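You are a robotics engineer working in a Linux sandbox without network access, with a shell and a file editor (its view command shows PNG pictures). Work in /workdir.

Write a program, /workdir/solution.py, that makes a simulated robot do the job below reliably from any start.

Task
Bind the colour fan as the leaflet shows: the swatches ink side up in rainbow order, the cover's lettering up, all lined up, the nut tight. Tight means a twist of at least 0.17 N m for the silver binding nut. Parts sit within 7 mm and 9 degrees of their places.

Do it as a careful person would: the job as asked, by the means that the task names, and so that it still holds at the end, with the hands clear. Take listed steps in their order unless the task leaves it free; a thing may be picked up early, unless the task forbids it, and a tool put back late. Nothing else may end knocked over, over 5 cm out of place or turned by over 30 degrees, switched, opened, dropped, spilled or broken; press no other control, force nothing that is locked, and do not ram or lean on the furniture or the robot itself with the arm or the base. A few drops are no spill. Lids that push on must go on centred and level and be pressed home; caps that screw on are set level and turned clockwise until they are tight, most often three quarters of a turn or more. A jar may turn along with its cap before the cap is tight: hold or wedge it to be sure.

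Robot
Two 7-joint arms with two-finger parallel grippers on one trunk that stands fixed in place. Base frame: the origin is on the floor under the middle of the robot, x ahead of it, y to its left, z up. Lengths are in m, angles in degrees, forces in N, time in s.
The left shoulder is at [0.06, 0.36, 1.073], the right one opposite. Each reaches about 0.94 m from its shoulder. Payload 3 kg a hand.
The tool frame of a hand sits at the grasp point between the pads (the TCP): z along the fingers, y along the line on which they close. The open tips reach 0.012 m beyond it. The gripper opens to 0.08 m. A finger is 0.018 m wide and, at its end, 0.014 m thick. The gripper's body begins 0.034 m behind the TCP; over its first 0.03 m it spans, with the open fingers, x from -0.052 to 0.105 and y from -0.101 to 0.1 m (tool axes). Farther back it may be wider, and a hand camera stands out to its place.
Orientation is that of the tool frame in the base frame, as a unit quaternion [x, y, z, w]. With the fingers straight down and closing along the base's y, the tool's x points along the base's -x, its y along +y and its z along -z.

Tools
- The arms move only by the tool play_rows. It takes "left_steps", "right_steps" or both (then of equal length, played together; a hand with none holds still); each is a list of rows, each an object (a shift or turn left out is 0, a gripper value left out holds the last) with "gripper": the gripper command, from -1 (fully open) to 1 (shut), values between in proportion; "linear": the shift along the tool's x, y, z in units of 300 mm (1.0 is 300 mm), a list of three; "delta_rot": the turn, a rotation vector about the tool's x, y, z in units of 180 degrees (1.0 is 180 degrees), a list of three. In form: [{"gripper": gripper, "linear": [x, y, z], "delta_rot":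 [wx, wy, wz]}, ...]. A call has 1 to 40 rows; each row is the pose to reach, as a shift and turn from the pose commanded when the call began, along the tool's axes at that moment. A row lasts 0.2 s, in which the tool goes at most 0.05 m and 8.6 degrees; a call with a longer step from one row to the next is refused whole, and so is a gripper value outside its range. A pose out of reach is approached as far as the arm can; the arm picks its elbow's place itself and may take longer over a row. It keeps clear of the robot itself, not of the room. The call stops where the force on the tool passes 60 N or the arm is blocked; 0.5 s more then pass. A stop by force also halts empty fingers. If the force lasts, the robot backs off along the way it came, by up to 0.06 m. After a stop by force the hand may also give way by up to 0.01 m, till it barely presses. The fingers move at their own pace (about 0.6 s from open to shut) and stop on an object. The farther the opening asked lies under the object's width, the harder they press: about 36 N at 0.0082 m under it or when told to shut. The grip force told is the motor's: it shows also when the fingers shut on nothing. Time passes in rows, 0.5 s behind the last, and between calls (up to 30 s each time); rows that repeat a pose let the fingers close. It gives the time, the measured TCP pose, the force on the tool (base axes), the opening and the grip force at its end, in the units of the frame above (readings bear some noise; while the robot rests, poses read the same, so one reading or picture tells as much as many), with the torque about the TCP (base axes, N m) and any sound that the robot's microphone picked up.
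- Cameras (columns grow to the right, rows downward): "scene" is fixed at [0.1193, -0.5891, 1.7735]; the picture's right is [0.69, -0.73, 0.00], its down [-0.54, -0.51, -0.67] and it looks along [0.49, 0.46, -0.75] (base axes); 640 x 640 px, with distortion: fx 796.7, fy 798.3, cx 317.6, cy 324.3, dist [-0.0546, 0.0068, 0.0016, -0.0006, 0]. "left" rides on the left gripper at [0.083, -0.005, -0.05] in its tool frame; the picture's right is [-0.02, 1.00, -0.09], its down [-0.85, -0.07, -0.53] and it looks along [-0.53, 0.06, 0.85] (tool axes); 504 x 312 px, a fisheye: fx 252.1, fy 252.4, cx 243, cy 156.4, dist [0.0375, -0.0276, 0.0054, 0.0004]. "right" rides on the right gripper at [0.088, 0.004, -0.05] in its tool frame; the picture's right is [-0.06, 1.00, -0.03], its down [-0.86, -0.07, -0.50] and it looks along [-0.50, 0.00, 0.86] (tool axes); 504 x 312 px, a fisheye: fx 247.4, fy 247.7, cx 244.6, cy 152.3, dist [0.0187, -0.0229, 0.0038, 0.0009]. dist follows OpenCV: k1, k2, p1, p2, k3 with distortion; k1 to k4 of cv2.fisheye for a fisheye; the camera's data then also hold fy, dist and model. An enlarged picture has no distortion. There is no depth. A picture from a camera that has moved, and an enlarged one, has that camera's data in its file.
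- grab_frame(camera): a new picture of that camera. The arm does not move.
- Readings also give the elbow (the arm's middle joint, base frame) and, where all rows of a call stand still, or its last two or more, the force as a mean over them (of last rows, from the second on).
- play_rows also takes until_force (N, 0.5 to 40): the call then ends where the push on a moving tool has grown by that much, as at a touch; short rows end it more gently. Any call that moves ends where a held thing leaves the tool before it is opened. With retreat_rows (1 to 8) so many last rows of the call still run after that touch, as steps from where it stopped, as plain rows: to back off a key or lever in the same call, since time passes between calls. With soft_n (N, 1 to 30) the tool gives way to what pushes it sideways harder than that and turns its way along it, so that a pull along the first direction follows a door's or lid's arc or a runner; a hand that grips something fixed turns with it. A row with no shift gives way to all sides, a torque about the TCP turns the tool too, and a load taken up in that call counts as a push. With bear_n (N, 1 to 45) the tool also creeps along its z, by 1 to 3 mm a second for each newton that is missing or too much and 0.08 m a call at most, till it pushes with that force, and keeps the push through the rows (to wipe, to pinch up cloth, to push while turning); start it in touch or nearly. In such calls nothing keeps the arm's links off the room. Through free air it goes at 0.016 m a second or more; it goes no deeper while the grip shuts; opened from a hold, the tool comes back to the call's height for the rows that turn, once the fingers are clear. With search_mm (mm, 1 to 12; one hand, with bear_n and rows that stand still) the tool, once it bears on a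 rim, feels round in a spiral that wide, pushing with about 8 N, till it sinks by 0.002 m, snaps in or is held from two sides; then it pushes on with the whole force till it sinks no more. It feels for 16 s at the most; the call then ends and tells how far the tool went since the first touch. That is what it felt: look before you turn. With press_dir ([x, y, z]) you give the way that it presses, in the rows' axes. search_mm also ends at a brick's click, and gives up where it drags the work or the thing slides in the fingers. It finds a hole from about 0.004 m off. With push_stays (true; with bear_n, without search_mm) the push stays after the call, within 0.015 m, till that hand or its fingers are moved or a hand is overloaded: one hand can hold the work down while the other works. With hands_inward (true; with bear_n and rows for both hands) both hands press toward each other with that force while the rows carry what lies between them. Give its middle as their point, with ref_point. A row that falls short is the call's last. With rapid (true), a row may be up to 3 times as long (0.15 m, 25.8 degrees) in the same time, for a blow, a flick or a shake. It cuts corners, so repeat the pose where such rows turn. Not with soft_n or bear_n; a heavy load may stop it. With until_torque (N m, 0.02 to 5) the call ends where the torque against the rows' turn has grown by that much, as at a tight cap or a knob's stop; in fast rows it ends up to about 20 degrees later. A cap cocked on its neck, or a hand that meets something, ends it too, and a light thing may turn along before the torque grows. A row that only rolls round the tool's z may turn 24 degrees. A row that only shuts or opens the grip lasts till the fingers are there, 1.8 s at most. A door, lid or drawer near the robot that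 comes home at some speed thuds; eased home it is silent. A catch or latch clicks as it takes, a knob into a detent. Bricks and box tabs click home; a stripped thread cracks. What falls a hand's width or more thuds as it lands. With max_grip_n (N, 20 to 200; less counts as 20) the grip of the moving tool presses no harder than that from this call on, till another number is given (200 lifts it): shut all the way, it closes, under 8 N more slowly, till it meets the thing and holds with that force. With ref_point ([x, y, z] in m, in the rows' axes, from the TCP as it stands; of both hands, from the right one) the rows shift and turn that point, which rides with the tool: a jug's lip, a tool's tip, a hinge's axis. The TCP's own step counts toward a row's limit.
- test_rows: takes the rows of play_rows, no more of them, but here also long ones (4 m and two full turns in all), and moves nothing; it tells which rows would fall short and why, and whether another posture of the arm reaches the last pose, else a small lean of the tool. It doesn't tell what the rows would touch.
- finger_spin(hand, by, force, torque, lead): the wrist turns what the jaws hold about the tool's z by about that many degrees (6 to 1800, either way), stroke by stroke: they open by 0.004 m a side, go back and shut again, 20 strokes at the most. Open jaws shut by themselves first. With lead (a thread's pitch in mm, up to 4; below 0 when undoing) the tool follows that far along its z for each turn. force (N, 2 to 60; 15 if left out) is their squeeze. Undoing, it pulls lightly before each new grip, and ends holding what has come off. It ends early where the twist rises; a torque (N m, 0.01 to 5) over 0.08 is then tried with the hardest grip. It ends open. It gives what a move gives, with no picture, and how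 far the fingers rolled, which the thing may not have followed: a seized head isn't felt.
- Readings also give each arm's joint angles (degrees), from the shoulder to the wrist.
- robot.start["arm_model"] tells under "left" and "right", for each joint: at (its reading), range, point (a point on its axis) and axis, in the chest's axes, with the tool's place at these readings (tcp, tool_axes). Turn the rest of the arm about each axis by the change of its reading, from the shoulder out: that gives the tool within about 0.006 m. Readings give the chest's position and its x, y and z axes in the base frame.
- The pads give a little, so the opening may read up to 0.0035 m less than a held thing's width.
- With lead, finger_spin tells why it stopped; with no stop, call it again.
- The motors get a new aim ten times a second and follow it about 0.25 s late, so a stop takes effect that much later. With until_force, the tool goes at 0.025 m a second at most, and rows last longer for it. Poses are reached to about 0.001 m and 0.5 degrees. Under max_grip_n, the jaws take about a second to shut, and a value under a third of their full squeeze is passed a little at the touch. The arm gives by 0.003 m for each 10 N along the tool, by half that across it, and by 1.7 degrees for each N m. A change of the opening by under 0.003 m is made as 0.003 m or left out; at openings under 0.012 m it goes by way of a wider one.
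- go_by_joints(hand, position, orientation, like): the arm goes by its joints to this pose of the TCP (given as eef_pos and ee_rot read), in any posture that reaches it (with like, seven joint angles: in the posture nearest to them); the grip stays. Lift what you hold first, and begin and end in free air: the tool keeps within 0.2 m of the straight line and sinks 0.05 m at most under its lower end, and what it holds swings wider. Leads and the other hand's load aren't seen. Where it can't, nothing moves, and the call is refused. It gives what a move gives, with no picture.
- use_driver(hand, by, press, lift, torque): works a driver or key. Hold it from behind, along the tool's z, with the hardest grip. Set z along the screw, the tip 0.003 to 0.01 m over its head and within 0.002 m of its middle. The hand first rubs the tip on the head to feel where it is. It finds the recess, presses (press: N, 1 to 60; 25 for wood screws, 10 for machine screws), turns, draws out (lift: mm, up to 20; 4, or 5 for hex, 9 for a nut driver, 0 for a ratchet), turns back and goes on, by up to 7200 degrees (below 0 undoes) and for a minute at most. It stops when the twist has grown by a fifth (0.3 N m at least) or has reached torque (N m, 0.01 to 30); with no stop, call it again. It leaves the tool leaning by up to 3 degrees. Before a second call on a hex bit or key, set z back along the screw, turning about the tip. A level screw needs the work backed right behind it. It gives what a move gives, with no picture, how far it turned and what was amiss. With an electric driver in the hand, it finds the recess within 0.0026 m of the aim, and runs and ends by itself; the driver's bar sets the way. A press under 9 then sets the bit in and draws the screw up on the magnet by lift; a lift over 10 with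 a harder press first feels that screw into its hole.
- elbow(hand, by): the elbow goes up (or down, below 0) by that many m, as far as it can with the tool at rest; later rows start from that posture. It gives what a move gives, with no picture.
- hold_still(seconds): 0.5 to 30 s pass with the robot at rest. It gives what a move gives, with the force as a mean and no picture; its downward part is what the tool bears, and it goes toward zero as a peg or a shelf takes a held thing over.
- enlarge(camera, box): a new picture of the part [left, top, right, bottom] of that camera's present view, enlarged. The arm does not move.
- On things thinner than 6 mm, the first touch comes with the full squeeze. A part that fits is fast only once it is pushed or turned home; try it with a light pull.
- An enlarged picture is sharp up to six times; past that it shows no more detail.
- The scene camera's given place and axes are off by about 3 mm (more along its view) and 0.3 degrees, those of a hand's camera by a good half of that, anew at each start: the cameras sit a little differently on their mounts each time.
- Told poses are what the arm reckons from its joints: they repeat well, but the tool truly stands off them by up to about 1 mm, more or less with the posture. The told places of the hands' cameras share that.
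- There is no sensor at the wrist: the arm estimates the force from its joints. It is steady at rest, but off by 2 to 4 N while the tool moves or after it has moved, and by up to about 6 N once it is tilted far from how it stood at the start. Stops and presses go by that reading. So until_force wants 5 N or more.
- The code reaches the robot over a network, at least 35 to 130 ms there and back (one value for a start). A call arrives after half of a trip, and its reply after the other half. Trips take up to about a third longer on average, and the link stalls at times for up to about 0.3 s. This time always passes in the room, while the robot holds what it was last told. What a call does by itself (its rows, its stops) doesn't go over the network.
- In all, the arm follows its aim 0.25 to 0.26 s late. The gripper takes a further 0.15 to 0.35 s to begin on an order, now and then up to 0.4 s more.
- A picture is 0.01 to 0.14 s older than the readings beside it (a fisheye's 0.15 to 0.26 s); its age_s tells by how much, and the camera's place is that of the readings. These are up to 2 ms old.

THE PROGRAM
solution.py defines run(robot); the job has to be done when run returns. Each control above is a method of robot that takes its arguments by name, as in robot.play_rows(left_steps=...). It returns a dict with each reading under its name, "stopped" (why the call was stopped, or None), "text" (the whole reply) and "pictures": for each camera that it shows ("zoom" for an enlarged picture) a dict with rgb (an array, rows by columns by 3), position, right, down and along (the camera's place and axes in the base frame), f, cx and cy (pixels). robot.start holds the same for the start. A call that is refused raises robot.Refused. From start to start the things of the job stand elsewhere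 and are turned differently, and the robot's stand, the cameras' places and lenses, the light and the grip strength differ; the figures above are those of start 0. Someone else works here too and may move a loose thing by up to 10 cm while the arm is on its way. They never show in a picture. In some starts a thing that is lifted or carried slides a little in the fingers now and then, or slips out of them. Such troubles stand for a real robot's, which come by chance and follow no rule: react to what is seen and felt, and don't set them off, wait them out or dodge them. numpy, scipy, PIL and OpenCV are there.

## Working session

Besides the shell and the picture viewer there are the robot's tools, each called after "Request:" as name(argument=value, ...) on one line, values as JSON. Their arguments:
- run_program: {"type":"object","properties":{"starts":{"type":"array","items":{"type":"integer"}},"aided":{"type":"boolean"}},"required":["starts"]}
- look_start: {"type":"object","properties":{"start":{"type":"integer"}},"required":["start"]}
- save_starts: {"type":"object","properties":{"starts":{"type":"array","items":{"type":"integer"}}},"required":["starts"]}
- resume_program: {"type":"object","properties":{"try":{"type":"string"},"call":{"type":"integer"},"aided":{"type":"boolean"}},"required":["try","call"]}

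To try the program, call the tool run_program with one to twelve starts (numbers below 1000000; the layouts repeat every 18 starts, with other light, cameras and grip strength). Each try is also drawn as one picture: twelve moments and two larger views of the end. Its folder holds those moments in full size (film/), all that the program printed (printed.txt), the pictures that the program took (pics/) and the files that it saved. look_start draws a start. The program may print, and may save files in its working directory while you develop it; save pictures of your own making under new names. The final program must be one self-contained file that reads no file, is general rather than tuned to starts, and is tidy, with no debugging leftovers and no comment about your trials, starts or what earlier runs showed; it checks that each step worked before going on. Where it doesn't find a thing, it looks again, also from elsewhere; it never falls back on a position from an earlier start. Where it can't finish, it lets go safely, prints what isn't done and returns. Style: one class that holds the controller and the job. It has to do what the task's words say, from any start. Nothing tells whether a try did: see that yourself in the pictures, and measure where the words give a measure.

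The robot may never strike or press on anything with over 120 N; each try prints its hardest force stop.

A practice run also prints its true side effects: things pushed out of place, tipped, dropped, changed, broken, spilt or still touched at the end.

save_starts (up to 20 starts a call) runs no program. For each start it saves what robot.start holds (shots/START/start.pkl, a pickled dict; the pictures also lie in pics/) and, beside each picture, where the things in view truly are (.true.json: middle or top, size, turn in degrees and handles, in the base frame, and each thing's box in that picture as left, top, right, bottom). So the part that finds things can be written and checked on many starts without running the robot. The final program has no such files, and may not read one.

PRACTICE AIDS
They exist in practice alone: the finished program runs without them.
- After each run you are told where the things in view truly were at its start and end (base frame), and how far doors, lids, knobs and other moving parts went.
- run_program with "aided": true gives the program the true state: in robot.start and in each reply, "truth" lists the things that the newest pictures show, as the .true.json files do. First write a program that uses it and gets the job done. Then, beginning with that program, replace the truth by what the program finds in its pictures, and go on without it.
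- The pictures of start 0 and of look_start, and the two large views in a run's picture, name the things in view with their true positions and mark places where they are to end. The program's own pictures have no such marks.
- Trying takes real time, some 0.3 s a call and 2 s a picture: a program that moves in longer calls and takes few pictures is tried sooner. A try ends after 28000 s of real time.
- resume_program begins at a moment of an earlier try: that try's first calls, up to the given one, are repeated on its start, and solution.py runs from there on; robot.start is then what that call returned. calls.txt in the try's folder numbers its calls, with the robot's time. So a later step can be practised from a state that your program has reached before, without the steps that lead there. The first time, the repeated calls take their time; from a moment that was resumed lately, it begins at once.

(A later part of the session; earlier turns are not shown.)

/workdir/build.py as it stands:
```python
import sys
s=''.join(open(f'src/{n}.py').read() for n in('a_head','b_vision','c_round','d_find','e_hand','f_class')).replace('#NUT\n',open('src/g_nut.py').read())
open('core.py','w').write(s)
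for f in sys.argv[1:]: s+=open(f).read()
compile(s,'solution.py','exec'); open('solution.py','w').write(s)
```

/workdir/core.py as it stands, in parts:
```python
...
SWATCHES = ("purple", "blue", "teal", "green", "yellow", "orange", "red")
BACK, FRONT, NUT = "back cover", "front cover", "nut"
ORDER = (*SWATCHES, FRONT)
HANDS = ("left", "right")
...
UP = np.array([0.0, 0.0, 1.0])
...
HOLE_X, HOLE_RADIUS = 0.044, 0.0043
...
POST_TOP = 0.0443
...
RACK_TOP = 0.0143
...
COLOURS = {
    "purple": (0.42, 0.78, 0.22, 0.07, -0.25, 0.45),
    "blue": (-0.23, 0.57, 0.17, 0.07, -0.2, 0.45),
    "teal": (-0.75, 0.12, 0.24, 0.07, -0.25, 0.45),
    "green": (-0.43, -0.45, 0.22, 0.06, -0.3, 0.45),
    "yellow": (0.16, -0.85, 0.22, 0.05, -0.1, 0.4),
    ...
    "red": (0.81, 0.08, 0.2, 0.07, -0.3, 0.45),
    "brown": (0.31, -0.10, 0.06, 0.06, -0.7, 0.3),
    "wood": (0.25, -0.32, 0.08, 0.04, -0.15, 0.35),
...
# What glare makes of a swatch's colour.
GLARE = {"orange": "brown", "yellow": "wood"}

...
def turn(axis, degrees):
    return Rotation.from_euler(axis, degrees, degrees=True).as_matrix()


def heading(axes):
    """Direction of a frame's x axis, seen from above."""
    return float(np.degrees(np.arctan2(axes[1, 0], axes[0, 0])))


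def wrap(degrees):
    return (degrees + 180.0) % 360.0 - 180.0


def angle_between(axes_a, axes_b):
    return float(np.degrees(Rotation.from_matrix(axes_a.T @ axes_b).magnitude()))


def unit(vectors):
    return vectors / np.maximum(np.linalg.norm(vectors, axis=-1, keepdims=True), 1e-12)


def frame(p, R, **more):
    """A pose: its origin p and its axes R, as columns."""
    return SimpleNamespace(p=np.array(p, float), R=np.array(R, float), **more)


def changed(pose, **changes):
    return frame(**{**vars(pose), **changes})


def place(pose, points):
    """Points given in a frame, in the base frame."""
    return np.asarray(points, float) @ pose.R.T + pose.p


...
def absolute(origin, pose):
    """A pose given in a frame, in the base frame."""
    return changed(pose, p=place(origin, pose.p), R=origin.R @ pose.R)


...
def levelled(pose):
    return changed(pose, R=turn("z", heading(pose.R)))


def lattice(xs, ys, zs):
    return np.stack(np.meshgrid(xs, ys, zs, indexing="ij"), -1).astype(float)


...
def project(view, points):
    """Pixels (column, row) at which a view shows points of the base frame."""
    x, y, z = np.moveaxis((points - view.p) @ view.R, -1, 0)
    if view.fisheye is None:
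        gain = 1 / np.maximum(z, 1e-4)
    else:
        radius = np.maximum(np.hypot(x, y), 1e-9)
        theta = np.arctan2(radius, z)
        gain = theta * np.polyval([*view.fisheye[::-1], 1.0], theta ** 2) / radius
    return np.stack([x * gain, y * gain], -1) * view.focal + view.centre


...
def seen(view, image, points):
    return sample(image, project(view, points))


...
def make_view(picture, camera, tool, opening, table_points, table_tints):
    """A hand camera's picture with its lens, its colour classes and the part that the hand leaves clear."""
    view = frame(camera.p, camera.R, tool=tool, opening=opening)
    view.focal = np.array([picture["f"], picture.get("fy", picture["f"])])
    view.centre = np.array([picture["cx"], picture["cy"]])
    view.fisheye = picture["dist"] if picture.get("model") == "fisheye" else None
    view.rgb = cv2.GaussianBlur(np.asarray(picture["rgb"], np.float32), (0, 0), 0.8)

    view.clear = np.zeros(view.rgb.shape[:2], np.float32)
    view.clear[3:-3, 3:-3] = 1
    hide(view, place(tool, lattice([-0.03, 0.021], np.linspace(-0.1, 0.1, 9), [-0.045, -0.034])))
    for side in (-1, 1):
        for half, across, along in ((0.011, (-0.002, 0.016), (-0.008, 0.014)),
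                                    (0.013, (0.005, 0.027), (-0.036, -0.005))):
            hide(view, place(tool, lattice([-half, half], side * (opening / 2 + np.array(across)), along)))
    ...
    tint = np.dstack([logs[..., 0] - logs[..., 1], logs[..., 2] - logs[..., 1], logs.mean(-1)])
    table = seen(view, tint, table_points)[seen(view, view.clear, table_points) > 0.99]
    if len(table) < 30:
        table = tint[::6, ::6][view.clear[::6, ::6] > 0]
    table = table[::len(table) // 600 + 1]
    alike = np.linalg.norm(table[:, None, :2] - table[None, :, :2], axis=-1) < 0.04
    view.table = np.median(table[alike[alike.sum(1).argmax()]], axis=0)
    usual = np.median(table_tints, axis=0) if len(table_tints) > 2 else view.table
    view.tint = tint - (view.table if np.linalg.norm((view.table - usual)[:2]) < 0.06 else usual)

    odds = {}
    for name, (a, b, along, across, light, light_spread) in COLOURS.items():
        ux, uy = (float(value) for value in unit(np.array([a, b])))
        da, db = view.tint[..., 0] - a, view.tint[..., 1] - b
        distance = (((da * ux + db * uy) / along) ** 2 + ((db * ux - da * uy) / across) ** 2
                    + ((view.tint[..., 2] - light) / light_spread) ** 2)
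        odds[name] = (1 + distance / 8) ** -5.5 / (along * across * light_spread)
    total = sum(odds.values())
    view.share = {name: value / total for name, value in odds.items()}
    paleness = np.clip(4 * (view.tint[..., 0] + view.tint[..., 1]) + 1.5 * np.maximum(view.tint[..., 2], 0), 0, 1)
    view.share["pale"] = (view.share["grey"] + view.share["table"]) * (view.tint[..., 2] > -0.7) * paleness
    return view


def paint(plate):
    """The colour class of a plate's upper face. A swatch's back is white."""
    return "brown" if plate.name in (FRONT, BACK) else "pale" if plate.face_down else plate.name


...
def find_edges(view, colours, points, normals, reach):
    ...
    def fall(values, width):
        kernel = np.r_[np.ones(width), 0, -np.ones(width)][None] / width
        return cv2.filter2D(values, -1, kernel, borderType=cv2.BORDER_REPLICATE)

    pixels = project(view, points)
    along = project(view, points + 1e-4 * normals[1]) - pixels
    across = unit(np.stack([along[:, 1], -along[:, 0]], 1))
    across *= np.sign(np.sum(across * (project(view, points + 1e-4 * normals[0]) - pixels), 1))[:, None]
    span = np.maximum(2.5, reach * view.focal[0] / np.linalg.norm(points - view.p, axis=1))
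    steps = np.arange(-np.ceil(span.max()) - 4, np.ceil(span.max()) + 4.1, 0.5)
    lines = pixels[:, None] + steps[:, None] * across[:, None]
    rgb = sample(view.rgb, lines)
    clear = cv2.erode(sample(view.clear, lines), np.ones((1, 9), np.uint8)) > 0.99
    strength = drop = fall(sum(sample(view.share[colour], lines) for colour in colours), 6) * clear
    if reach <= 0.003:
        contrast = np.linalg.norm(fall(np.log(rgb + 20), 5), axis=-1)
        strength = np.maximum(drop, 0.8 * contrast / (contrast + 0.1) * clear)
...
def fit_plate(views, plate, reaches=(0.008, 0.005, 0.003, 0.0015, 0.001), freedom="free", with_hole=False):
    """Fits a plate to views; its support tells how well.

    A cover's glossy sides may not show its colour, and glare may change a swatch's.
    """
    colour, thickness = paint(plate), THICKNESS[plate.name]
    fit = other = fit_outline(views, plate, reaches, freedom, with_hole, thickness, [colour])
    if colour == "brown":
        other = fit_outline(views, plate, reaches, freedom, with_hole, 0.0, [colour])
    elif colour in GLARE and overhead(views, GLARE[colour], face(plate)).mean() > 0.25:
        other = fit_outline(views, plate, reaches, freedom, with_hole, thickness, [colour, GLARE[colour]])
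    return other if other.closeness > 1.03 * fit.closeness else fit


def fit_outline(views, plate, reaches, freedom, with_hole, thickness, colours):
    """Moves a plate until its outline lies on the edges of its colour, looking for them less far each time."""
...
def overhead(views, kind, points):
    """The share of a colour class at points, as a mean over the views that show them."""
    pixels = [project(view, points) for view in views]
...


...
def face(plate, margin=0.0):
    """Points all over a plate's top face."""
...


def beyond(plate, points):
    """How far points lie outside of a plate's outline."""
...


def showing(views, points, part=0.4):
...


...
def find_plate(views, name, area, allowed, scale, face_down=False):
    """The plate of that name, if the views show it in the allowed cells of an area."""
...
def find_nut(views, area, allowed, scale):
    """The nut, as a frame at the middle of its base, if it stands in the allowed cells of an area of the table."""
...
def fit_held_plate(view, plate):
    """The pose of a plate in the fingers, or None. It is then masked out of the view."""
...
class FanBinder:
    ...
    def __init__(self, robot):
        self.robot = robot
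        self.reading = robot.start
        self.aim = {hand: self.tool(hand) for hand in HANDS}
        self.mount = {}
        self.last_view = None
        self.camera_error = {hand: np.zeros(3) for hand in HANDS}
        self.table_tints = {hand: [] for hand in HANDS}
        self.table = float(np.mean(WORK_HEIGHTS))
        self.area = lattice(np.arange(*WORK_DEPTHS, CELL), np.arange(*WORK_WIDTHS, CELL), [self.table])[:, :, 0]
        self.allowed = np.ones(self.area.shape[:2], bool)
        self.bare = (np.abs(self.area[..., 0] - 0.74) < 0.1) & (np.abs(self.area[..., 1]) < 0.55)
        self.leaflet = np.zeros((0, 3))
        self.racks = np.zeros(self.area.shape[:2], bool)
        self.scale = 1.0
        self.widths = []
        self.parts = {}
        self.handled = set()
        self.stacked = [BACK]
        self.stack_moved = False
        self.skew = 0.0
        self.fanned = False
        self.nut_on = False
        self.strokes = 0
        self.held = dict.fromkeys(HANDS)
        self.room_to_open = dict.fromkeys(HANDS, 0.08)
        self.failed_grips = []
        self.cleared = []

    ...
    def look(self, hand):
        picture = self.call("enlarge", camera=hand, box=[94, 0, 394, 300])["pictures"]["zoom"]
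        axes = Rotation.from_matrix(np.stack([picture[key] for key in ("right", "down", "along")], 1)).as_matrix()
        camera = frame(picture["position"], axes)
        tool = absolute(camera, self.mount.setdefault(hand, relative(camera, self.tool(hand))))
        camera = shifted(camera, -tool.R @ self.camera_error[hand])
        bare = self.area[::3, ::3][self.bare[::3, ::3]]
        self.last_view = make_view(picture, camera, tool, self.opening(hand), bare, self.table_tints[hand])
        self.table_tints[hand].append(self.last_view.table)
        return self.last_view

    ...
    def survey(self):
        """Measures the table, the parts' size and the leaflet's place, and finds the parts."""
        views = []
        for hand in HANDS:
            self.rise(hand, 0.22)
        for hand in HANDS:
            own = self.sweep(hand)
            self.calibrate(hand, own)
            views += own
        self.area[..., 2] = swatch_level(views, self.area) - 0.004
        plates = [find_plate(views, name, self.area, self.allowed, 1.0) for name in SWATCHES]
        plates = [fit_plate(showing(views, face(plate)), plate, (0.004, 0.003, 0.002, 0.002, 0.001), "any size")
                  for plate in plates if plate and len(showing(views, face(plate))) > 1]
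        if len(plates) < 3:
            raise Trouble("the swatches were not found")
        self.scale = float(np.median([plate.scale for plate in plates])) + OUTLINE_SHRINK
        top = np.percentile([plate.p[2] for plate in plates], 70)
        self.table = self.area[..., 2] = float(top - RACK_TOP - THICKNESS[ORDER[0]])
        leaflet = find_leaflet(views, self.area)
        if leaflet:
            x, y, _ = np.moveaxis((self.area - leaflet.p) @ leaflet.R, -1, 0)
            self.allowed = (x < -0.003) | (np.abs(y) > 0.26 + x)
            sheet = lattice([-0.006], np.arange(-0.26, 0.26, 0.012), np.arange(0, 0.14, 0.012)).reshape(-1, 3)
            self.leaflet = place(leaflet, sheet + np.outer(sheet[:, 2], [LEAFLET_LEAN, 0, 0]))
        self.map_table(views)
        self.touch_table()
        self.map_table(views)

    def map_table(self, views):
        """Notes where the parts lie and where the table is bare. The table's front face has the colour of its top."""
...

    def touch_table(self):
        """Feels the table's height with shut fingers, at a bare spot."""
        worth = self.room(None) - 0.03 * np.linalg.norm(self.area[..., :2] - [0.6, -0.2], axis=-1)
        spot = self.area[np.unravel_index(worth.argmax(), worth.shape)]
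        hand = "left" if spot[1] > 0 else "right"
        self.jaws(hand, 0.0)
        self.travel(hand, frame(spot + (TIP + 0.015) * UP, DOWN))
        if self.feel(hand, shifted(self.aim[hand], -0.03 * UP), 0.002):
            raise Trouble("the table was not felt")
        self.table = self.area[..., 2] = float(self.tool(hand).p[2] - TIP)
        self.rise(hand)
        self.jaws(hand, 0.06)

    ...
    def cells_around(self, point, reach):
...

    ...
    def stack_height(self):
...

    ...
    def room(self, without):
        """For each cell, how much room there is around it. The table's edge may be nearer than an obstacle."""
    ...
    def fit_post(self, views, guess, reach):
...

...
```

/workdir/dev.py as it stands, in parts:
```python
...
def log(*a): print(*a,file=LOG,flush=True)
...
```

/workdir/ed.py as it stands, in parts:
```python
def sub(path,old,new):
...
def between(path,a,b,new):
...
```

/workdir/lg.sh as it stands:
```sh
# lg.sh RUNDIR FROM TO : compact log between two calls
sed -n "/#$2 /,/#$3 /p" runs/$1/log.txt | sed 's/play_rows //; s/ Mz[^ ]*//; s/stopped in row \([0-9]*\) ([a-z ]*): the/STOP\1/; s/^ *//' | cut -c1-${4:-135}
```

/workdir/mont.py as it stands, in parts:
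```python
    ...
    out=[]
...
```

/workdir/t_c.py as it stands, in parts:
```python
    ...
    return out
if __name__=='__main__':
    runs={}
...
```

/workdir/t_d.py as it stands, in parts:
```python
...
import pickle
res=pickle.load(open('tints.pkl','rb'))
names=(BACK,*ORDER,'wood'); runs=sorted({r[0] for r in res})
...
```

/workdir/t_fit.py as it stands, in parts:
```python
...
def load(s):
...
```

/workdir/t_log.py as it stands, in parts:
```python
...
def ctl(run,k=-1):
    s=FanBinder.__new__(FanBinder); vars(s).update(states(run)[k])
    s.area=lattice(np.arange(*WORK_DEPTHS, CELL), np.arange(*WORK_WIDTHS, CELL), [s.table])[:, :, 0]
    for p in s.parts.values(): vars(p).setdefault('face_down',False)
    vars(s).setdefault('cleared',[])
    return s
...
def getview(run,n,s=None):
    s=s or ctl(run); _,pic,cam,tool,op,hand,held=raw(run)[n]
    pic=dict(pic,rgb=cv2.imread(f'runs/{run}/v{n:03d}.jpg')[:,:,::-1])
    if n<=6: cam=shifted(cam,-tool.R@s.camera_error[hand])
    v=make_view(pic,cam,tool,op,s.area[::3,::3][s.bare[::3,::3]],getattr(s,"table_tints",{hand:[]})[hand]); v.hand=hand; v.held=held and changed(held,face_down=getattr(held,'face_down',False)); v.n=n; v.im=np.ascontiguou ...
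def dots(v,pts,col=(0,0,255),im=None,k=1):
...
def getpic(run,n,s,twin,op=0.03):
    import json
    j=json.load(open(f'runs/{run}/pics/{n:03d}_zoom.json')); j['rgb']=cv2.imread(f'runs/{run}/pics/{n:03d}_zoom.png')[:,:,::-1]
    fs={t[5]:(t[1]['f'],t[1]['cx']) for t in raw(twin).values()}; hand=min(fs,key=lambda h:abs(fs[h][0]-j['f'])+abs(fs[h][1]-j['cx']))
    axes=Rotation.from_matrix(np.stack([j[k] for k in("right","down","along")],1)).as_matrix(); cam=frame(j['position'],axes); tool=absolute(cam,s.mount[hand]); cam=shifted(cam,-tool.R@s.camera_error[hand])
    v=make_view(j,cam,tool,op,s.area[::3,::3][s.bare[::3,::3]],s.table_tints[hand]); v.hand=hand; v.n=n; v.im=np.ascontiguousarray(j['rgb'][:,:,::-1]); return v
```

View /workdir/view/m.png

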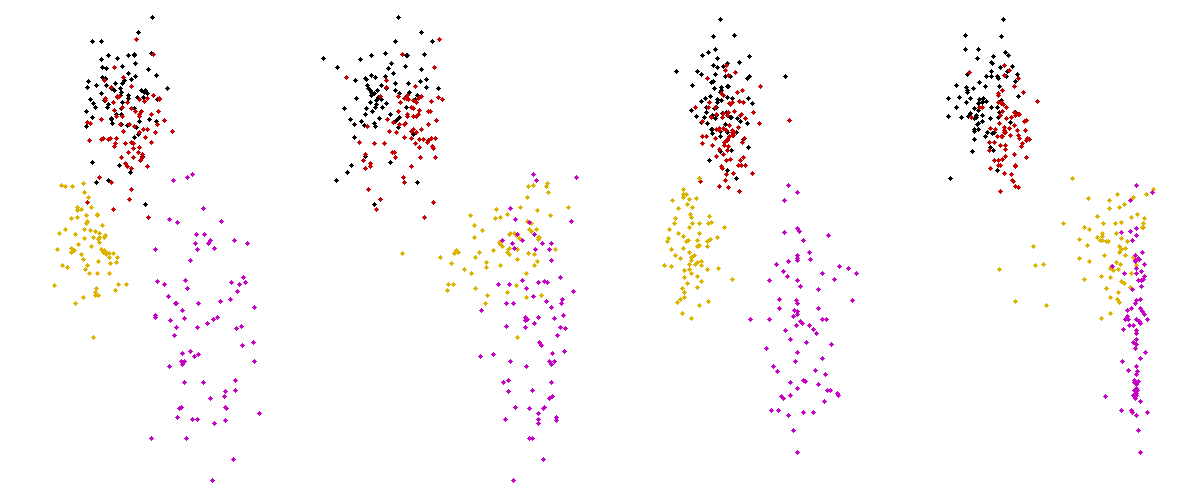

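```bash
cd /workdir && cat ed.py && cat > e1.py <<'E'
from ed import *
# no fisheye in enlarged pictures
sub(B,'''    if view.fisheye is None:
        gain = 1 / np.maximum(z, 1e-4)
    else:
        radius = np.maximum(np.hypot(x, y), 1e-9)
        theta = np.arctan2(radius, z)
        gain = theta * np.polyval([*view.fisheye[::-1], 1.0], theta ** 2) / radius
    return np.stack([x * gain, y * gain], -1) * view.focal + view.centre
''','''    return np.stack([x, y], -1) / np.maximum(z, 1e-4)[..., None] * view.focal + view.centre
''')
sub(B,'''    view = frame(camera.p, camera.R, tool=tool, opening=opening)
    view.focal = np.array([picture["f"], picture.get("fy", picture["f"])])
    view.centre = np.array([picture["cx"], picture["cy"]])
    view.fisheye = picture["dist"] if picture.get("model") == "fisheye" else None
''','''    view = changed(camera, tool=tool, opening=opening, focal=picture["f"], centre=(picture["cx"], picture["cy"]))
''')
sub(B,"""A hand camera's picture with its lens, its colour classes and the part that the hand leaves clear.""",
"""An enlarged picture with its lens, its colours against the table's and the part that the hand leaves clear.""")
sub(B,'''< 0.06 else usual)

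    odds = {}
    for name, (a, b, along, across, light, light_spread) in COLOURS.items():
        ux, uy = (float(value) for value in unit(np.array([a, b])))
        da, db = view.tint[..., 0] - a, view.tint[..., 1] - b
        distance = (((da * ux + db * uy) / along) ** 2 + ((db * ux - da * uy) / across) ** 2
                    + ((view.tint[..., 2] - light) / light_spread) ** 2)
        odds[name] = (1 + distance / 8) ** -5.5 / (along * across * light_spread)
    total = sum(odds.values())
    view.share = {name: value / total for name, value in odds.items()}
    paleness = np.clip(4 * (view.tint[..., 0] + view.tint[..., 1]) + 1.5 * np.maximum(view.tint[..., 2], 0), 0, 1)
    view.share["pale"] = (view.share["grey"] + view.share["table"]) * (view.tint[..., 2] > -0.7) * paleness
    return view
''','''< 0.06 else usual)
    return view


def colour_shares(tint, colours):
    """For each colour class, how likely each pixel is to belong to it."""
    odds = {}
    for name, (a, b, along, across, light, light_spread) in colours.items():
        ux, uy = (float(value) for value in unit(np.array([a, b])))
        da, db = tint[..., 0] - a, tint[..., 1] - b
        distance = (((da * ux + db * uy) / along) ** 2 + ((db * ux - da * uy) / across) ** 2
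                    + ((tint[..., 2] - light) / light_spread) ** 2)
        odds[name] = (1 + distance / 8) ** -5.5 / (along * across * light_spread)
    total = sum(odds.values())
    share = {name: value / total for name, value in odds.items()}
    paleness = np.clip(4 * (tint[..., 0] + tint[..., 1]) + 1.5 * np.maximum(tint[..., 2], 0), 0, 1)
    share["pale"] = (share["grey"] + share["table"]) * (tint[..., 2] > -0.7) * paleness
    return share
''')
for f in (B,C,D,F,G):
    t=open(f).read(); open(f,'w').write(t.replace('view.focal[0]','view.focal'))
sub(F,'''        self.table_tints = {hand: [] for hand in HANDS}
''','''        self.table_tints = {hand: [] for hand in HANDS}
        self.colours = dict(COLOURS)
''')
sub(F,'''        self.table_tints[hand].append(self.last_view.table)
''','''        self.last_view.share = colour_shares(self.last_view.tint, self.colours)
        self.table_tints[hand].append(self.last_view.table)
''')
sub(F,'''        self.map_table(views)
        self.touch_table()
''','''        self.map_table(views)
        self.learn_colours(views)
        self.touch_table()
''')
sub(F,'''    def touch_table(self):''','''    def learn_colours(self, views):
        """Centres the colour classes on the hues of the racks and plates that were found."""
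        surfaces = {"wood": [self.area[self.racks] + RACK_TOP * UP]} if self.racks.any() else {}
        for name in self.parts.keys() - {NUT}:
            surfaces.setdefault(paint(self.parts[name]), []).append(face(self.parts[name], -0.005))
        for name, clouds in surfaces.items():
            hues = np.concatenate([seen(view, view.tint, points)[seen(view, view.clear, points) > 0, :2]
                                   for view in views for points in clouds])
            self.colours[name] = (*np.median(hues, axis=0).tolist(), *COLOURS[name][2:])
        for view in views:
            view.share = colour_shares(view.tint, self.colours)

    def touch_table(self):''')
sub(A,'"brown": (0.31, -0.10, 0.06, 0.06, -0.7, 0.3)','"brown": (0.32, -0.115, 0.06, 0.06, -0.66, 0.28)')
sub('t_log.py','''[hand]); v.hand=hand; v.held''','''[hand]); v.share=colour_shares(v.tint,getattr(s,'colours',COLOURS)); v.hand=hand; v.held''')
sub('t_log.py','''s.table_tints[hand]); v.hand=hand''','''s.table_tints[hand]); v.share=colour_shares(v.tint,getattr(s,'colours',COLOURS)); v.hand=hand''')
E
cp core.py core_old.py; python3 e1.py && python3 build.py dev.py && cat > t_e.py <<'E'
from t_log import *
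import glob,os,sys,re
from multiprocessing import Pool
OLD=dict(COLOURS,brown=(0.31, -0.10, 0.06, 0.06, -0.7, 0.3))
def letter(views,plate):
    vs=showing(views, face(plate), 0.9) or showing(views,face(plate)); out=[]
    for yaw in (0,180):
        end=changed(plate,R=plate.R@turn('z',yaw)); sc=[]
        strip = place(end, lattice(np.arange(-50, -15, 0.5), np.arange(-4, 5), [0])[:, :, 0] * 0.001 * end.scale)
        for view in vs:
            rgb = seen(view, view.rgb, strip) + 8
            lighter = np.log(rgb[..., 2].mean() / (np.median(seen(view, view.rgb, face(end))[:, 2]) + 8))
            strokes = np.log(rgb[..., 1]); sc.append(min(lighter,.35)+4*np.median(np.abs(strokes - cv2.blur(strokes, (1, 15)))))
        out.append(np.mean(sc))
    return max(out)
def one(run):
    s=ctl(run,0); old=dict(s.parts); oldr=s.racks.copy(); s.colours=dict(COLOURS)
    vs=[getview(run,n,s) for n in range(1,7)]
    s.parts={}; s.racks[:]=False; s.map_table(vs); first=[n for n in (BACK,*ORDER,NUT) if n not in s.parts]
    s.learn_colours(vs); s.map_table(vs)
    miss=[n for n in (BACK,*ORDER,NUT) if n not in s.parts]
    diff=[n for n in old if n in s.parts and (np.linalg.norm(old[n].p-s.parts[n].p)>0.012 or angle_between(old[n].R,s.parts[n].R)>20)]
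    L={n:letter(vs,s.parts[n]) for n in (BACK,FRONT) if n in s.parts}
    sh={n:float(overhead(showing(vs,face(s.parts[n])),paint(s.parts[n]),face(s.parts[n])).mean()) for n in s.parts if n!=NUT}
    return run,first,miss,diff,s.racks.sum()/max(1,oldr.sum()),L,sh,s.colours,[n for n in (BACK,*ORDER,NUT) if n not in old]
if __name__=='__main__':
    runs=sorted({r[0] for r in pickle.load(open('tints.pkl','rb'))})
    with Pool(2) as p: res=p.map(one,runs)
    pickle.dump({r[0]:r[7] for r in res},open('colours.pkl','wb'))
    for r in res:
        if r[1] or r[2] or r[3] or r[8] or not .85<r[4]<1.2: print(*r[:4],round(r[4],2),'old missing',r[8])
    for n in (BACK,FRONT): print(n,np.percentile([r[5][n] for r in res if n in r[5]],[0,3,50,97,100]).round(2))
    for n in (BACK,*ORDER): print(n,'share',np.percentile([r[6][n] for r in res if n in r[6]],[0,3,50]).round(2))
E
time python3 t_e.py
```

```text
def sub(path,old,new):
    s=open(path).read(); assert s.count(old)==1,(path,old,s.count(old)); open(path,'w').write(s.replace(old,new))
def between(path,a,b,new):
    s=open(path).read(); i=s.index(a); j=s.index(b,i+1); open(path,'w').write(s[:i]+new+s[j:])
A,B,C,D,E,F,G=('src/'+n+'.py' for n in('a_head','b_vision','c_round','d_find','e_hand','f_class','g_nut'))multiprocessing.pool.RemoteTraceback: 
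"""
Traceback (most recent call last):
  File "/workdir/t_e.py", line 19, in one
    s.parts={}; s.racks[:]=False; s.map_table(vs); first=[n for n in (BACK,*ORDER,NUT) if n not in s.parts]
                                  ~~~~~~~~~~~^^^^
  File "/workdir/core.py", line 932, in map_table
    self.note(views)
    ~~~~~~~~~^^^^^^^
  File "/workdir/core.py", line 1000, in note
    for name in self.loose():
                ~~~~~~~~~~^^
  File "/workdir/core.py", line 966, in loose
    gone = self.stacked[:-1] + [load.name for load in self.held.values() if load] + [NUT] * self.nut_on
                                                                                            ^^^^^^^^^^^
AttributeError: 'FanBinder' object has no attribute 'nut_on'. Did you mean: 'nut_is_on'?
"""

The above exception was the direct cause of the following exception:

Traceback (most recent call last):
  File "/workdir/t_e.py", line 28, in <module>
    with Pool(2) as p: res=p.map(one,runs)
                           ~~~~~^^^^^^^^^^
AttributeError: 'FanBinder' object has no attribute 'nut_on'

real	3m3.630s
user	5m26.804s
sys	0m1.869s
```

```bash
cd /workdir && sed -i "s/    vars(s).setdefault('cleared',\[\])/    vars(s).setdefault('cleared',[]); vars(s).setdefault('nut_on',False)/" t_log.py && time python3 t_e.py
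```

```text
015_start0 [] [] [] 1.83 old missing []
026_start15 [] [] ['blue'] 0.96 old missing []
033_start4 [] [] ['yellow'] 1.23 old missing []
033_start42 [] [] [] 2.08 old missing []
033_start47 [] [] [] 2.37 old missing []
037_start59 [] [] [] 1.82 old missing []
037_start62 [] [] [] 1.21 old missing []
038_start66 [] [] [] 3.93 old missing []
039_start74 [] [] [] 0.83 old missing []
043_start57 [] [] [] 1.39 old missing []
043_start71 [] [] ['orange'] 0.97 old missing []
045_start64 [] [] [] 3.03 old missing []
045_start73 [] [] [] 1.22 old missing []
046_start133 [] [] [] 1.24 old missing []
046_start135 [] [] [] 1.21 old missing []
046_start136 [] [] [] 1.87 old missing []
046_start138 [] [] [] 1.66 old missing []
046_start140 [] [] [] 4.54 old missing []
047_start143 [] [] [] 0.75 old missing []
047_start144 [] [] [] 1.22 old missing []
047_start146 [] [] [] 1.81 old missing []
047_start147 ['front cover'] [] [] 1.0 old missing []
047_start148 [] [] [] 1.27 old missing []
048_start139 [] [] [] 1.34 old missing []
052_start149 [] [] [] 1.26 old missing []
052_start152 [] [] [] 1.45 old missing []
052_start160 [] [] [] 1.56 old missing []
053_start153 [] [] [] 1.87 old missing []
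053_start161 [] [] ['orange'] 1.34 old missing []
053_start165 [] [] [] 100.14 old missing []
053_start166 [] [] [] 6.34 old missing []
053_start167 [] [] [] 4.42 old missing []
053_start169 [] [] [] 2.0 old missing []
059_start163 [] [] [] 10.38 old missing []
060_start159 [] [] [] 1.25 old missing []
060_start172 [] [] [] 2.18 old missing []
065_start178 [] [] [] 4.28 old missing []
066_start186 [] [] [] 1.3 old missing []
066_start187 [] [] [] 2.69 old missing []
066_start188 [] [] [] 8.0 old missing []
066_start189 [] [] [] 1.21 old missing []
066_start194 [] [] [] 40.92 old missing []
066_start195 ['front cover'] [] [] 0.84 old missing ['front cover']
066_start196 [] [] [] 1.31 old missing []
back cover [-0.03 -0.02  0.01  0.05  0.06]
front cover [0.41 0.43 0.61 0.81 1.08]
back cover share [0.77 0.78 0.83]
purple share [0.9  0.91 0.94]
blue share [0.83 0.85 0.95]
teal share [0.89 0.9  0.93]
green share [0.89 0.9  0.94]
yellow share [0.87 0.91 0.95]
orange share [0.64 0.7  0.85]
red share [0.86 0.87 0.92]
front cover share [0.56 0.67 0.76]
real	3m7.953s
user	6m4.476s
sys	0m1.915s
```

```bash
cd /workdir && cat > e2.py <<'E'
from ed import *
between(F,'    def learn_colours(','    def touch_table(','''    def learn_colours(self, views):
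        """Centres the colour classes of the plates and racks on the hues that these show in this room."""
        level = self.area[self.allowed] + RACK_TOP * UP
        for _ in range(3):
            for name in (*SWATCHES, "brown", "wood"):
                points = level[overhead(views, name, self.area + RACK_TOP * UP)[self.allowed] > 0.35]
                if 40 < len(points) < 4000:
                    hues = [seen(view, view.tint, points)[seen(view, view.share[name] * view.clear, points) > 0.2, :2]
                            for view in views]
                    self.colours[name] = (*np.median(np.concatenate(hues), axis=0).tolist(), *COLOURS[name][2:])
            for view in views:
                view.share = colour_shares(view.tint, self.colours)

''')
sub(F,'''        self.map_table(views)
        self.learn_colours(views)
''','''        self.learn_colours(views)
        self.map_table(views)
''')
sub('t_e.py',"s.map_table(vs); first=","s.learn_colours(vs); s.map_table(vs); first=")
sub('t_e.py',"    s.learn_colours(vs); s.map_table(vs)\n","    s.map_table(vs); cv2.imwrite(f'/tmp/rk_{run}.png',np.uint8(s.racks)*200+np.uint8(s.bare)*50)\n")
sub('t_e.py',"or not .85<r[4]<1.2","or not .8<r[4]")
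sub('t_e.py',"    for n in (BACK,FRONT): print","    for n in (*SWATCHES,'brown','wood'): print(n,np.percentile([r[7][n][:2] for r in res],[0,50,100],axis=0).T.round(2).tolist())\n    for n in (BACK,FRONT): print")
E
python3 e2.py && python3 build.py dev.py && time python3 t_e.py && python3 - <<'E'
import cv2,glob,numpy as np
fs=sorted(glob.glob('/tmp/rk_*.png')); n=[(cv2.imread(f,0)>150).sum() for f in fs]; print(np.percentile(n,[0,5,50,95,100]))
o=np.argsort(n); pick=[fs[i] for i in (*o[:5],*o[-4:])]+[f for f in fs if f.endswith(('165.png','194.png','195.png'))]
ims=[cv2.putText(cv2.imread(f),f[8:-4],(5,200),0,.5,(0,255,255)) for f in pick]
cv2.imwrite('/workdir/view/m.png',np.vstack([np.hstack(ims[i:i+3]) for i in range(0,12,3)]))
E
```

```text
026_start15 [] [] ['blue'] 0.95 old missing []
033_start4 [] [] ['yellow'] 1.29 old missing []
043_start71 [] [] ['orange'] 0.95 old missing []
047_start143 [] [] [] 0.71 old missing []
053_start161 [] [] ['orange'] 1.36 old missing []
053_start169 [] [] [] 0.0 old missing []
066_start188 [] [] ['orange'] 0.0 old missing []
066_start195 [] [] [] 0.82 old missing ['front cover']
purple [[0.18, 0.41, 0.48], [0.31, 0.75, 0.89]]
blue [[-0.37, -0.21, -0.11], [0.45, 0.57, 0.69]]
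teal [[-0.87, -0.64, -0.51], [0.02, 0.12, 0.23]]
green [[-0.44, -0.36, -0.28], [-0.53, -0.39, -0.28]]
yellow [[0.1, 0.17, 0.23], [-1.02, -0.77, -0.51]]
orange [[0.31, 0.45, 0.57], [-0.62, -0.39, -0.18]]
red [[0.63, 0.8, 0.99], [-0.14, 0.12, 0.28]]
brown [[0.25, 0.32, 0.4], [-0.24, -0.1, 0.02]]
wood [[0.15, 0.25, 0.32], [-0.46, -0.27, -0.12]]
back cover [-0.03 -0.02  0.01  0.05  0.06]
front cover [0.41 0.43 0.61 0.81 1.08]
back cover share [0.76 0.78 0.83]
purple share [0.91 0.92 0.95]
blue share [0.82 0.85 0.95]
teal share [0.9  0.91 0.94]
green share [0.9  0.9  0.94]
yellow share [0.7  0.93 0.96]
orange share [0.64 0.72 0.85]
red share [0.86 0.87 0.92]
front cover share [0.57 0.64 0.74]
[   0.   530.4  919.  1280.3 1376. ]
real	3m55.564s
user	7m41.340s
sys	0m1.958s
```

View /workdir/view/m.png

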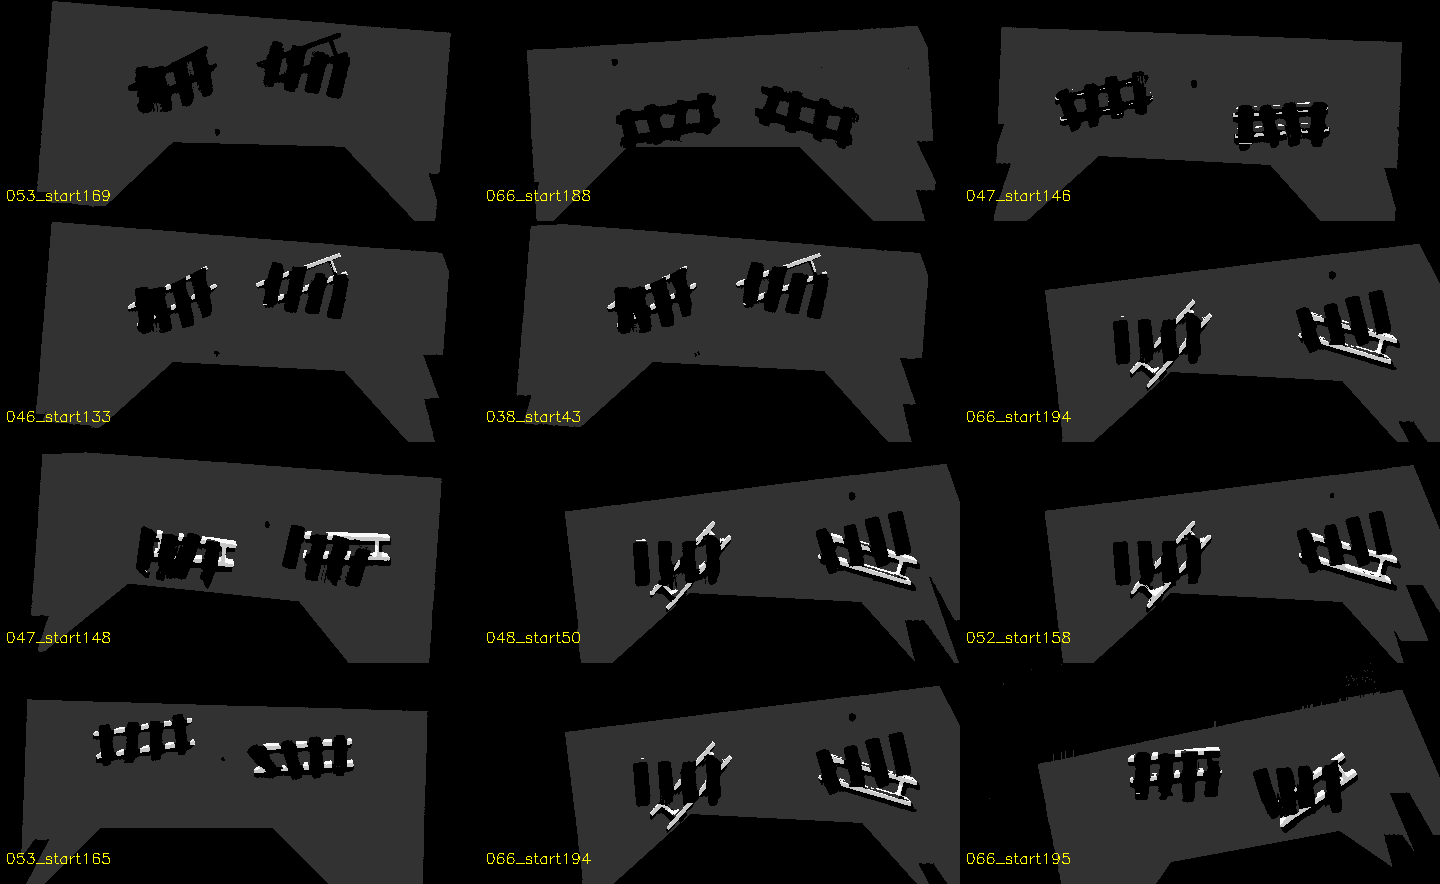

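```bash
cd /workdir && cat > t_f.py <<'E'
from t_log import *
for run in ('053_start169','066_start188','047_start146','053_start165','066_start194','059_start163','066_start195','047_start143','066_start185'):
    s=ctl(run,0); vs=[getview(run,n,s) for n in range(1,7)]
    rails=s.area+RACK_TOP*UP
    m=s.allowed&(overhead(vs,'table',rails)+overhead(vs,'grey',rails)<0.15)&(overhead(vs,'wood',rails)>0.15)
    for p in s.parts.values(): m&=beyond(p,rails)>0.008
    T=np.concatenate([seen(v,v.tint,rails[m])[seen(v,v.clear,rails[m])>0.99] for v in vs])
    print(run,m.sum(),np.percentile(T,[25,50,75],axis=0).T.round(2).tolist(),{k:round(float(overhead(vs,k,rails)[m].mean()),2) for k in('wood','brown','orange','yellow','table','grey')})
E
python3 t_f.py; python3 mont.py 3 420 runs/066_start188/v002.jpg runs/053_start169/v002.jpg runs/066_start194/v002.jpg
```

```text
053_start169 179 [[0.26, 0.28, 0.3], [-0.2, -0.17, -0.15], [-0.05, 0.13, 0.23]] {'wood': 0.23, 'brown': 0.32, 'orange': 0.42, 'yellow': 0.0, 'table': 0.01, 'grey': 0.0}
066_start188 213 [[0.25, 0.31, 0.34], [-0.26, -0.22, -0.16], [-0.42, -0.26, 0.0]] {'wood': 0.21, 'brown': 0.34, 'orange': 0.42, 'yellow': 0.0, 'table': 0.01, 'grey': 0.0}
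047_start146 332 [[0.25, 0.28, 0.31], [-0.24, -0.2, -0.17], [-0.54, -0.35, -0.08]] {'wood': 0.23, 'brown': 0.49, 'orange': 0.26, 'yellow': 0.0, 'table': 0.01, 'grey': 0.0}
053_start165 653 [[0.22, 0.24, 0.26], [-0.21, -0.18, -0.16], [-0.49, -0.19, -0.08]] {'wood': 0.34, 'brown': 0.45, 'orange': 0.19, 'yellow': 0.0, 'table': 0.01, 'grey': 0.0}
066_start194 968 [[0.24, 0.26, 0.29], [-0.2, -0.17, -0.14], [-0.25, 0.03, 0.11]] {'wood': 0.27, 'brown': 0.38, 'orange': 0.32, 'yellow': 0.0, 'table': 0.01, 'grey': 0.0}
059_start163 588 [[0.28, 0.3, 0.32], [-0.28, -0.25, -0.22], [-0.47, -0.2, -0.07]] {'wood': 0.4, 'brown': 0.22, 'orange': 0.36, 'yellow': 0.0, 'table': 0.01, 'grey': 0.0}
066_start195 1248 [[0.19, 0.23, 0.26], [-0.29, -0.25, -0.22], [-0.52, -0.22, -0.02]] {'wood': 0.76, 'brown': 0.14, 'orange': 0.08, 'yellow': 0.0, 'table': 0.01, 'grey': 0.0}
047_start143 904 [[0.23, 0.25, 0.27], [-0.36, -0.32, -0.27], [-0.61, -0.39, -0.22]] {'wood': 0.89, 'brown': 0.04, 'orange': 0.06, 'yellow': 0.0, 'table': 0.01, 'grey': 0.0}
066_start185 401 [[0.22, 0.25, 0.27], [-0.35, -0.31, -0.26], [-0.37, -0.19, -0.04]] {'wood': 0.88, 'brown': 0.05, 'orange': 0.07, 'yellow': 0.0, 'table': 0.01, 'grey': 0.0}
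```

View /workdir/view/m.png

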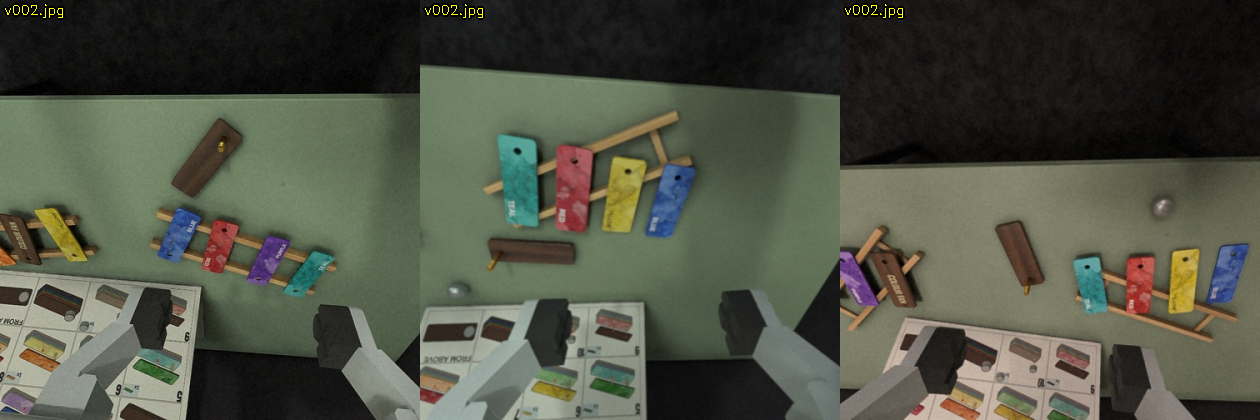

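```bash
cd /workdir && cat > e3.py <<'E'
from ed import *
between(F,'    def learn_colours(','    def touch_table(','''    def learn_colours(self, views):
        """Centres the colour classes on the hues of the plates that were found and of the racks between them."""
        rails, surfaces = self.area + RACK_TOP * UP, {}
        wood = self.allowed & (overhead(views, "wood", rails) + overhead(views, "orange", rails) > 0.5)
        for name in self.parts.keys() - {NUT}:
            surfaces.setdefault(paint(self.parts[name]), []).append(face(self.parts[name], -0.005))
            wood &= beyond(self.parts[name], rails) > 0.008
        if wood.any():
            surfaces["wood"] = [rails[wood]]
        for kind, clouds in surfaces.items():
            hues = np.concatenate([seen(view, view.tint, points)[seen(view, view.clear, points) > 0, :2]
                                   for view in views for points in clouds])
            self.colours[kind] = (*np.median(hues, axis=0).tolist(), *COLOURS[kind][2:])
        for view in views:
            view.share = colour_shares(view.tint, self.colours)

''')
sub(F,'''        self.learn_colours(views)
        self.map_table(views)
''','''        self.map_table(views)
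        self.learn_colours(views)
''')
sub(A,'GLARE = {"orange": "brown", "yellow": "wood"}','GLARE = {"orange": ["brown", "wood"], "yellow": ["wood"]}')
sub(B,'''    elif colour in GLARE and overhead(views, GLARE[colour], face(plate)).mean() > 0.25:
        other = fit_outline(views, plate, reaches, freedom, with_hole, thickness, [colour, GLARE[colour]])''','''    elif sum(overhead(views, kind, face(plate)).mean() for kind in GLARE.get(colour, ())) > 0.25:
        other = fit_outline(views, plate, reaches, freedom, with_hole, thickness, [colour, *GLARE[colour]])''')
sub('t_e.py',"s.learn_colours(vs); s.map_table(vs); first=","s.map_table(vs); first=")
sub('t_e.py',"    s.map_table(vs); cv2","    s.learn_colours(vs); s.map_table(vs); cv2")
E
python3 e3.py && python3 build.py dev.py && time python3 t_e.py && python3 - <<'E'
import cv2,glob,numpy as np
fs=sorted(glob.glob('/tmp/rk_*.png')); n=[(cv2.imread(f,0)>150).sum() for f in fs]; print(np.percentile(n,[0,5,50,95,100]))
E
```

```text
026_start15 [] [] ['blue'] 0.97 old missing []
033_start4 [] [] ['yellow'] 1.27 old missing []
043_start71 [] [] ['orange'] 0.98 old missing []
047_start143 [] [] [] 0.75 old missing []
047_start147 ['front cover'] [] [] 1.01 old missing []
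053_start161 [] [] ['orange'] 1.37 old missing []
066_start195 ['front cover'] [] [] 0.84 old missing ['front cover']
purple [[0.34, 0.44, 0.53], [0.7, 0.83, 0.98]]
blue [[-0.42, -0.22, -0.11], [0.47, 0.59, 0.7]]
teal [[-1.06, -0.74, -0.58], [0.03, 0.13, 0.24]]
green [[-0.51, -0.4, -0.31], [-0.59, -0.41, -0.29]]
yellow [[0.1, 0.17, 0.24], [-1.14, -0.85, -0.53]]
orange [[0.37, 0.46, 0.57], [-0.63, -0.4, -0.19]]
red [[0.67, 0.84, 1.04], [-0.14, 0.13, 0.29]]
brown [[0.26, 0.33, 0.4], [-0.23, -0.11, 0.01]]
wood [[0.19, 0.26, 0.34], [-0.4, -0.28, -0.17]]
back cover [-0.03 -0.02  0.01  0.05  0.06]
front cover [0.41 0.43 0.61 0.81 1.08]
back cover share [0.77 0.78 0.83]
purple share [0.9  0.91 0.94]
blue share [0.83 0.85 0.95]
teal share [0.89 0.9  0.93]
green share [0.89 0.9  0.94]
yellow share [0.91 0.92 0.95]
orange share [0.64 0.72 0.84]
red share [0.86 0.87 0.92]
front cover share [0.54 0.65 0.74]
[ 517.   601.6  927.  1331.6 1452. ]
real	3m27.114s
user	6m42.167s
sys	0m1.865s
```

```bash
cd /workdir && cat > t_g.py <<'E'
from t_log import *
import re,t_log,functools
from multiprocessing import Pool
t_log.raw=functools.lru_cache(2)(t_log.raw)
OLD=dict(COLOURS,brown=(0.31, -0.10, 0.06, 0.06, -0.7, 0.3))
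CO=pickle.load(open('colours.pkl','rb'))
def one(run):
    s=ctl(run); out=[]; done=set()
    for m in re.finditer(r'find -> <([a-z ]+)\[(\S+) (\S+) (\S+)\] h(\S+) t(\S+?)( [^>]*)?> v(\d+)',open(f'runs/{run}/log.txt').read()):
        name=m[1]
        if name in done or name in('purple','blue','teal','green'): continue
        done.add(name); p=np.array([float(m[i]) for i in(2,3,4)])/1e3; v=getview(run,int(m[8]),s); c=s.cells_around(p,.18); r=[]
        for col in (OLD,CO[run]):
            v.share=colour_shares(v.tint,col)
            q=find_nut([v],s.area[c],s.allowed[c],s.scale) if name==NUT else find_plate([v],name,s.area[c]+.011*UP,s.allowed[c],s.scale)
            r.append(0 if q is None or np.linalg.norm((q.p-p)[:2])>.01 else q.support*(1 if name==NUT or abs(wrap(heading(q.R)-float(m[5])))<10 else -1))
        out.append((run,name,int(m[8]),*r))
    return out
if __name__=='__main__':
    with Pool(2) as p: res=[r for rs in p.map(one,list(CO)) for r in rs]
    for n in (BACK,*ORDER[4:],NUT):
        A=np.array([r[3:] for r in res if r[1]==n]); print(n,len(A),np.percentile(A,[0,3,10,50],axis=0).T.round(2).tolist())
    for r in res:
        if abs(r[4]-r[3])>0.1: print(*r[:3],np.round(r[3:],2))
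E
time python3 t_g.py
```

```text
back cover 76 [[0.83, 0.91, 0.92, 0.98], [0.8, 0.9, 0.94, 0.98]]
yellow 71 [[0.99, 1.0, 1.0, 1.0], [0.99, 1.0, 1.0, 1.0]]
orange 71 [[0.98, 0.98, 0.99, 1.0], [0.99, 0.99, 1.0, 1.0]]
red 70 [[0.97, 0.98, 0.98, 1.0], [0.97, 0.98, 0.98, 1.0]]
front cover 68 [[0.0, 0.85, 0.92, 0.96], [0.0, 0.86, 0.92, 0.97]]
nut 65 [[0.35, 0.36, 0.4, 0.52], [0.35, 0.36, 0.4, 0.51]]
real	0m34.993s
user	1m5.879s
sys	0m2.006s
```

```bash
cd /workdir && cat > t_h.py <<'E'
from t_log import *
run='066_start189'; s=ctl(run,4); print(s.stacked)
for a,b in ((47,48),(56,57)):
    vs=[getview(run,n,s) for n in(a,b)]
    for v in vs: fit_held_plate(v,absolute(v.tool,v.held))
    top=fit_plate(vs,levelled(s.top),freedom='level'); guess=place(top,[HOLE_X*s.scale,0,POST_TOP*s.scale-s.stack_height()])
    print(top.support,top.p,[s.fit_post(vs,guess,r).support for r in(.0008,.004)],[project(v,guess) for v in vs])
E
python3 t_h.py; bash lg.sh 066_start187 235 262 150 | grep -v "^#" | head -20;  bash lg.sh 066_start187 330 470 130 | grep -v "^#" | grep -E "sight_post|TROUBLE|clings|find|ADD|PUT" | head -30; python3 mont.py 4 350 runs/066_start187/v0{66,67,68,69}.jpg runs/066_start187/v{109,110,111,112}.jpg
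```

```text
['back cover', 'purple', 'blue']
0.8928571343421936 [0.63989793 0.07919796 0.76363991] [0.16831003655699248, 0.16831003655699248] [array([513.26314865, 202.21853184]), array([318.88156343,  -7.41016627])]
0.8869125247001648 [0.63995949 0.07942665 0.76323652] [0.11925022752559447, 0.09357708318330515] [array([523.77886284, 200.65694367]), array([336.51266798, -13.30153582])]
take -> left v60 
check_load -> v61 v61 <yellow[21.0 0.1 5.9] h0.2 t0.2 sup=1.01>
fetch -> left v61 
THREAD left
check_load -> v62 v62 <yellow[20.9 0.1 5.9] h0.2 t0.2 sup=0.986>
check_load -> v63 v63 <yellow[20.9 0.1 6.0] h0.2 t0.2 sup=0.986>
sight_post -> [569.1 45.1 779.4] v63 <green[584.7 0.5 753.3] h109.2 t0.0 sup=0.958 mis=0.00895>[569.1 45.1 753.3]
check_load -> v64 v64 <yellow[20.9 0.1 6.0] h0.1 t0.2 sup=0.952>
check_load -> v65 v65 <yellow[20.9 0.1 6.0] h0.2 t0.2 sup=0.924>
clings -> True v66 
clings -> True v67 
ADD_PLATE red
find -> <red[655.5 163.1 749.4] h167.9 t0.0 sup=1 mis=0.016> v86 
sight_post -> [570.1 44.3 779.1] v90 <orange[586.3 0.1 759.6] h110.1 t0.0 sup=0.969 mis=0.0123>[570.1 44.3 759.6]
sight_post -> [570.5 43.8 779.6] v94 <orange[586.6 -0.4 760.0] h110.0 t0.0 sup=0.935 mis=0.0123>[570.5 43.8 760.0]
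sight_post -> [570.6 43.8 779.4] v101 <orange[586.7 -0.4 759.9] h110.0 t0.0 sup=0.924 mis=0.0123>[570.6 43.8 759.9]
sight_post -> [571.0 43.5 779.4] v105 <orange[587.1 -0.6 759.8] h110.0 t0.0 sup=0.923 mis=0.0123>[571.0 43.5 759.8]
sight_post -> [570.9 43.1 778.9] v110 <orange[587.0 -1.0 759.3] h110.0 t0.0 sup=0.98 mis=0.0123>[570.9 43.1 759.3]
TROUBLE thread the hole did not go over the post # 429 v 112
PUT_DOWN left
clings -> False v113 
ADD_PLATE red
find -> <red[702.7 -9.1 735.1] h170.4 t0.0 sup=1 mis=0.00881> v114 
find -> <red[702.9 -9.1 735.1] h170.4 t0.0 sup=1 mis=0.00803> v115 
sight_post -> [569.9 43.1 778.3] v119 <orange[586.0 -1.1 758.8] h110.1 t0.0 sup=0.973 mis=0.0123>[569.9 43.1 758.8]
```

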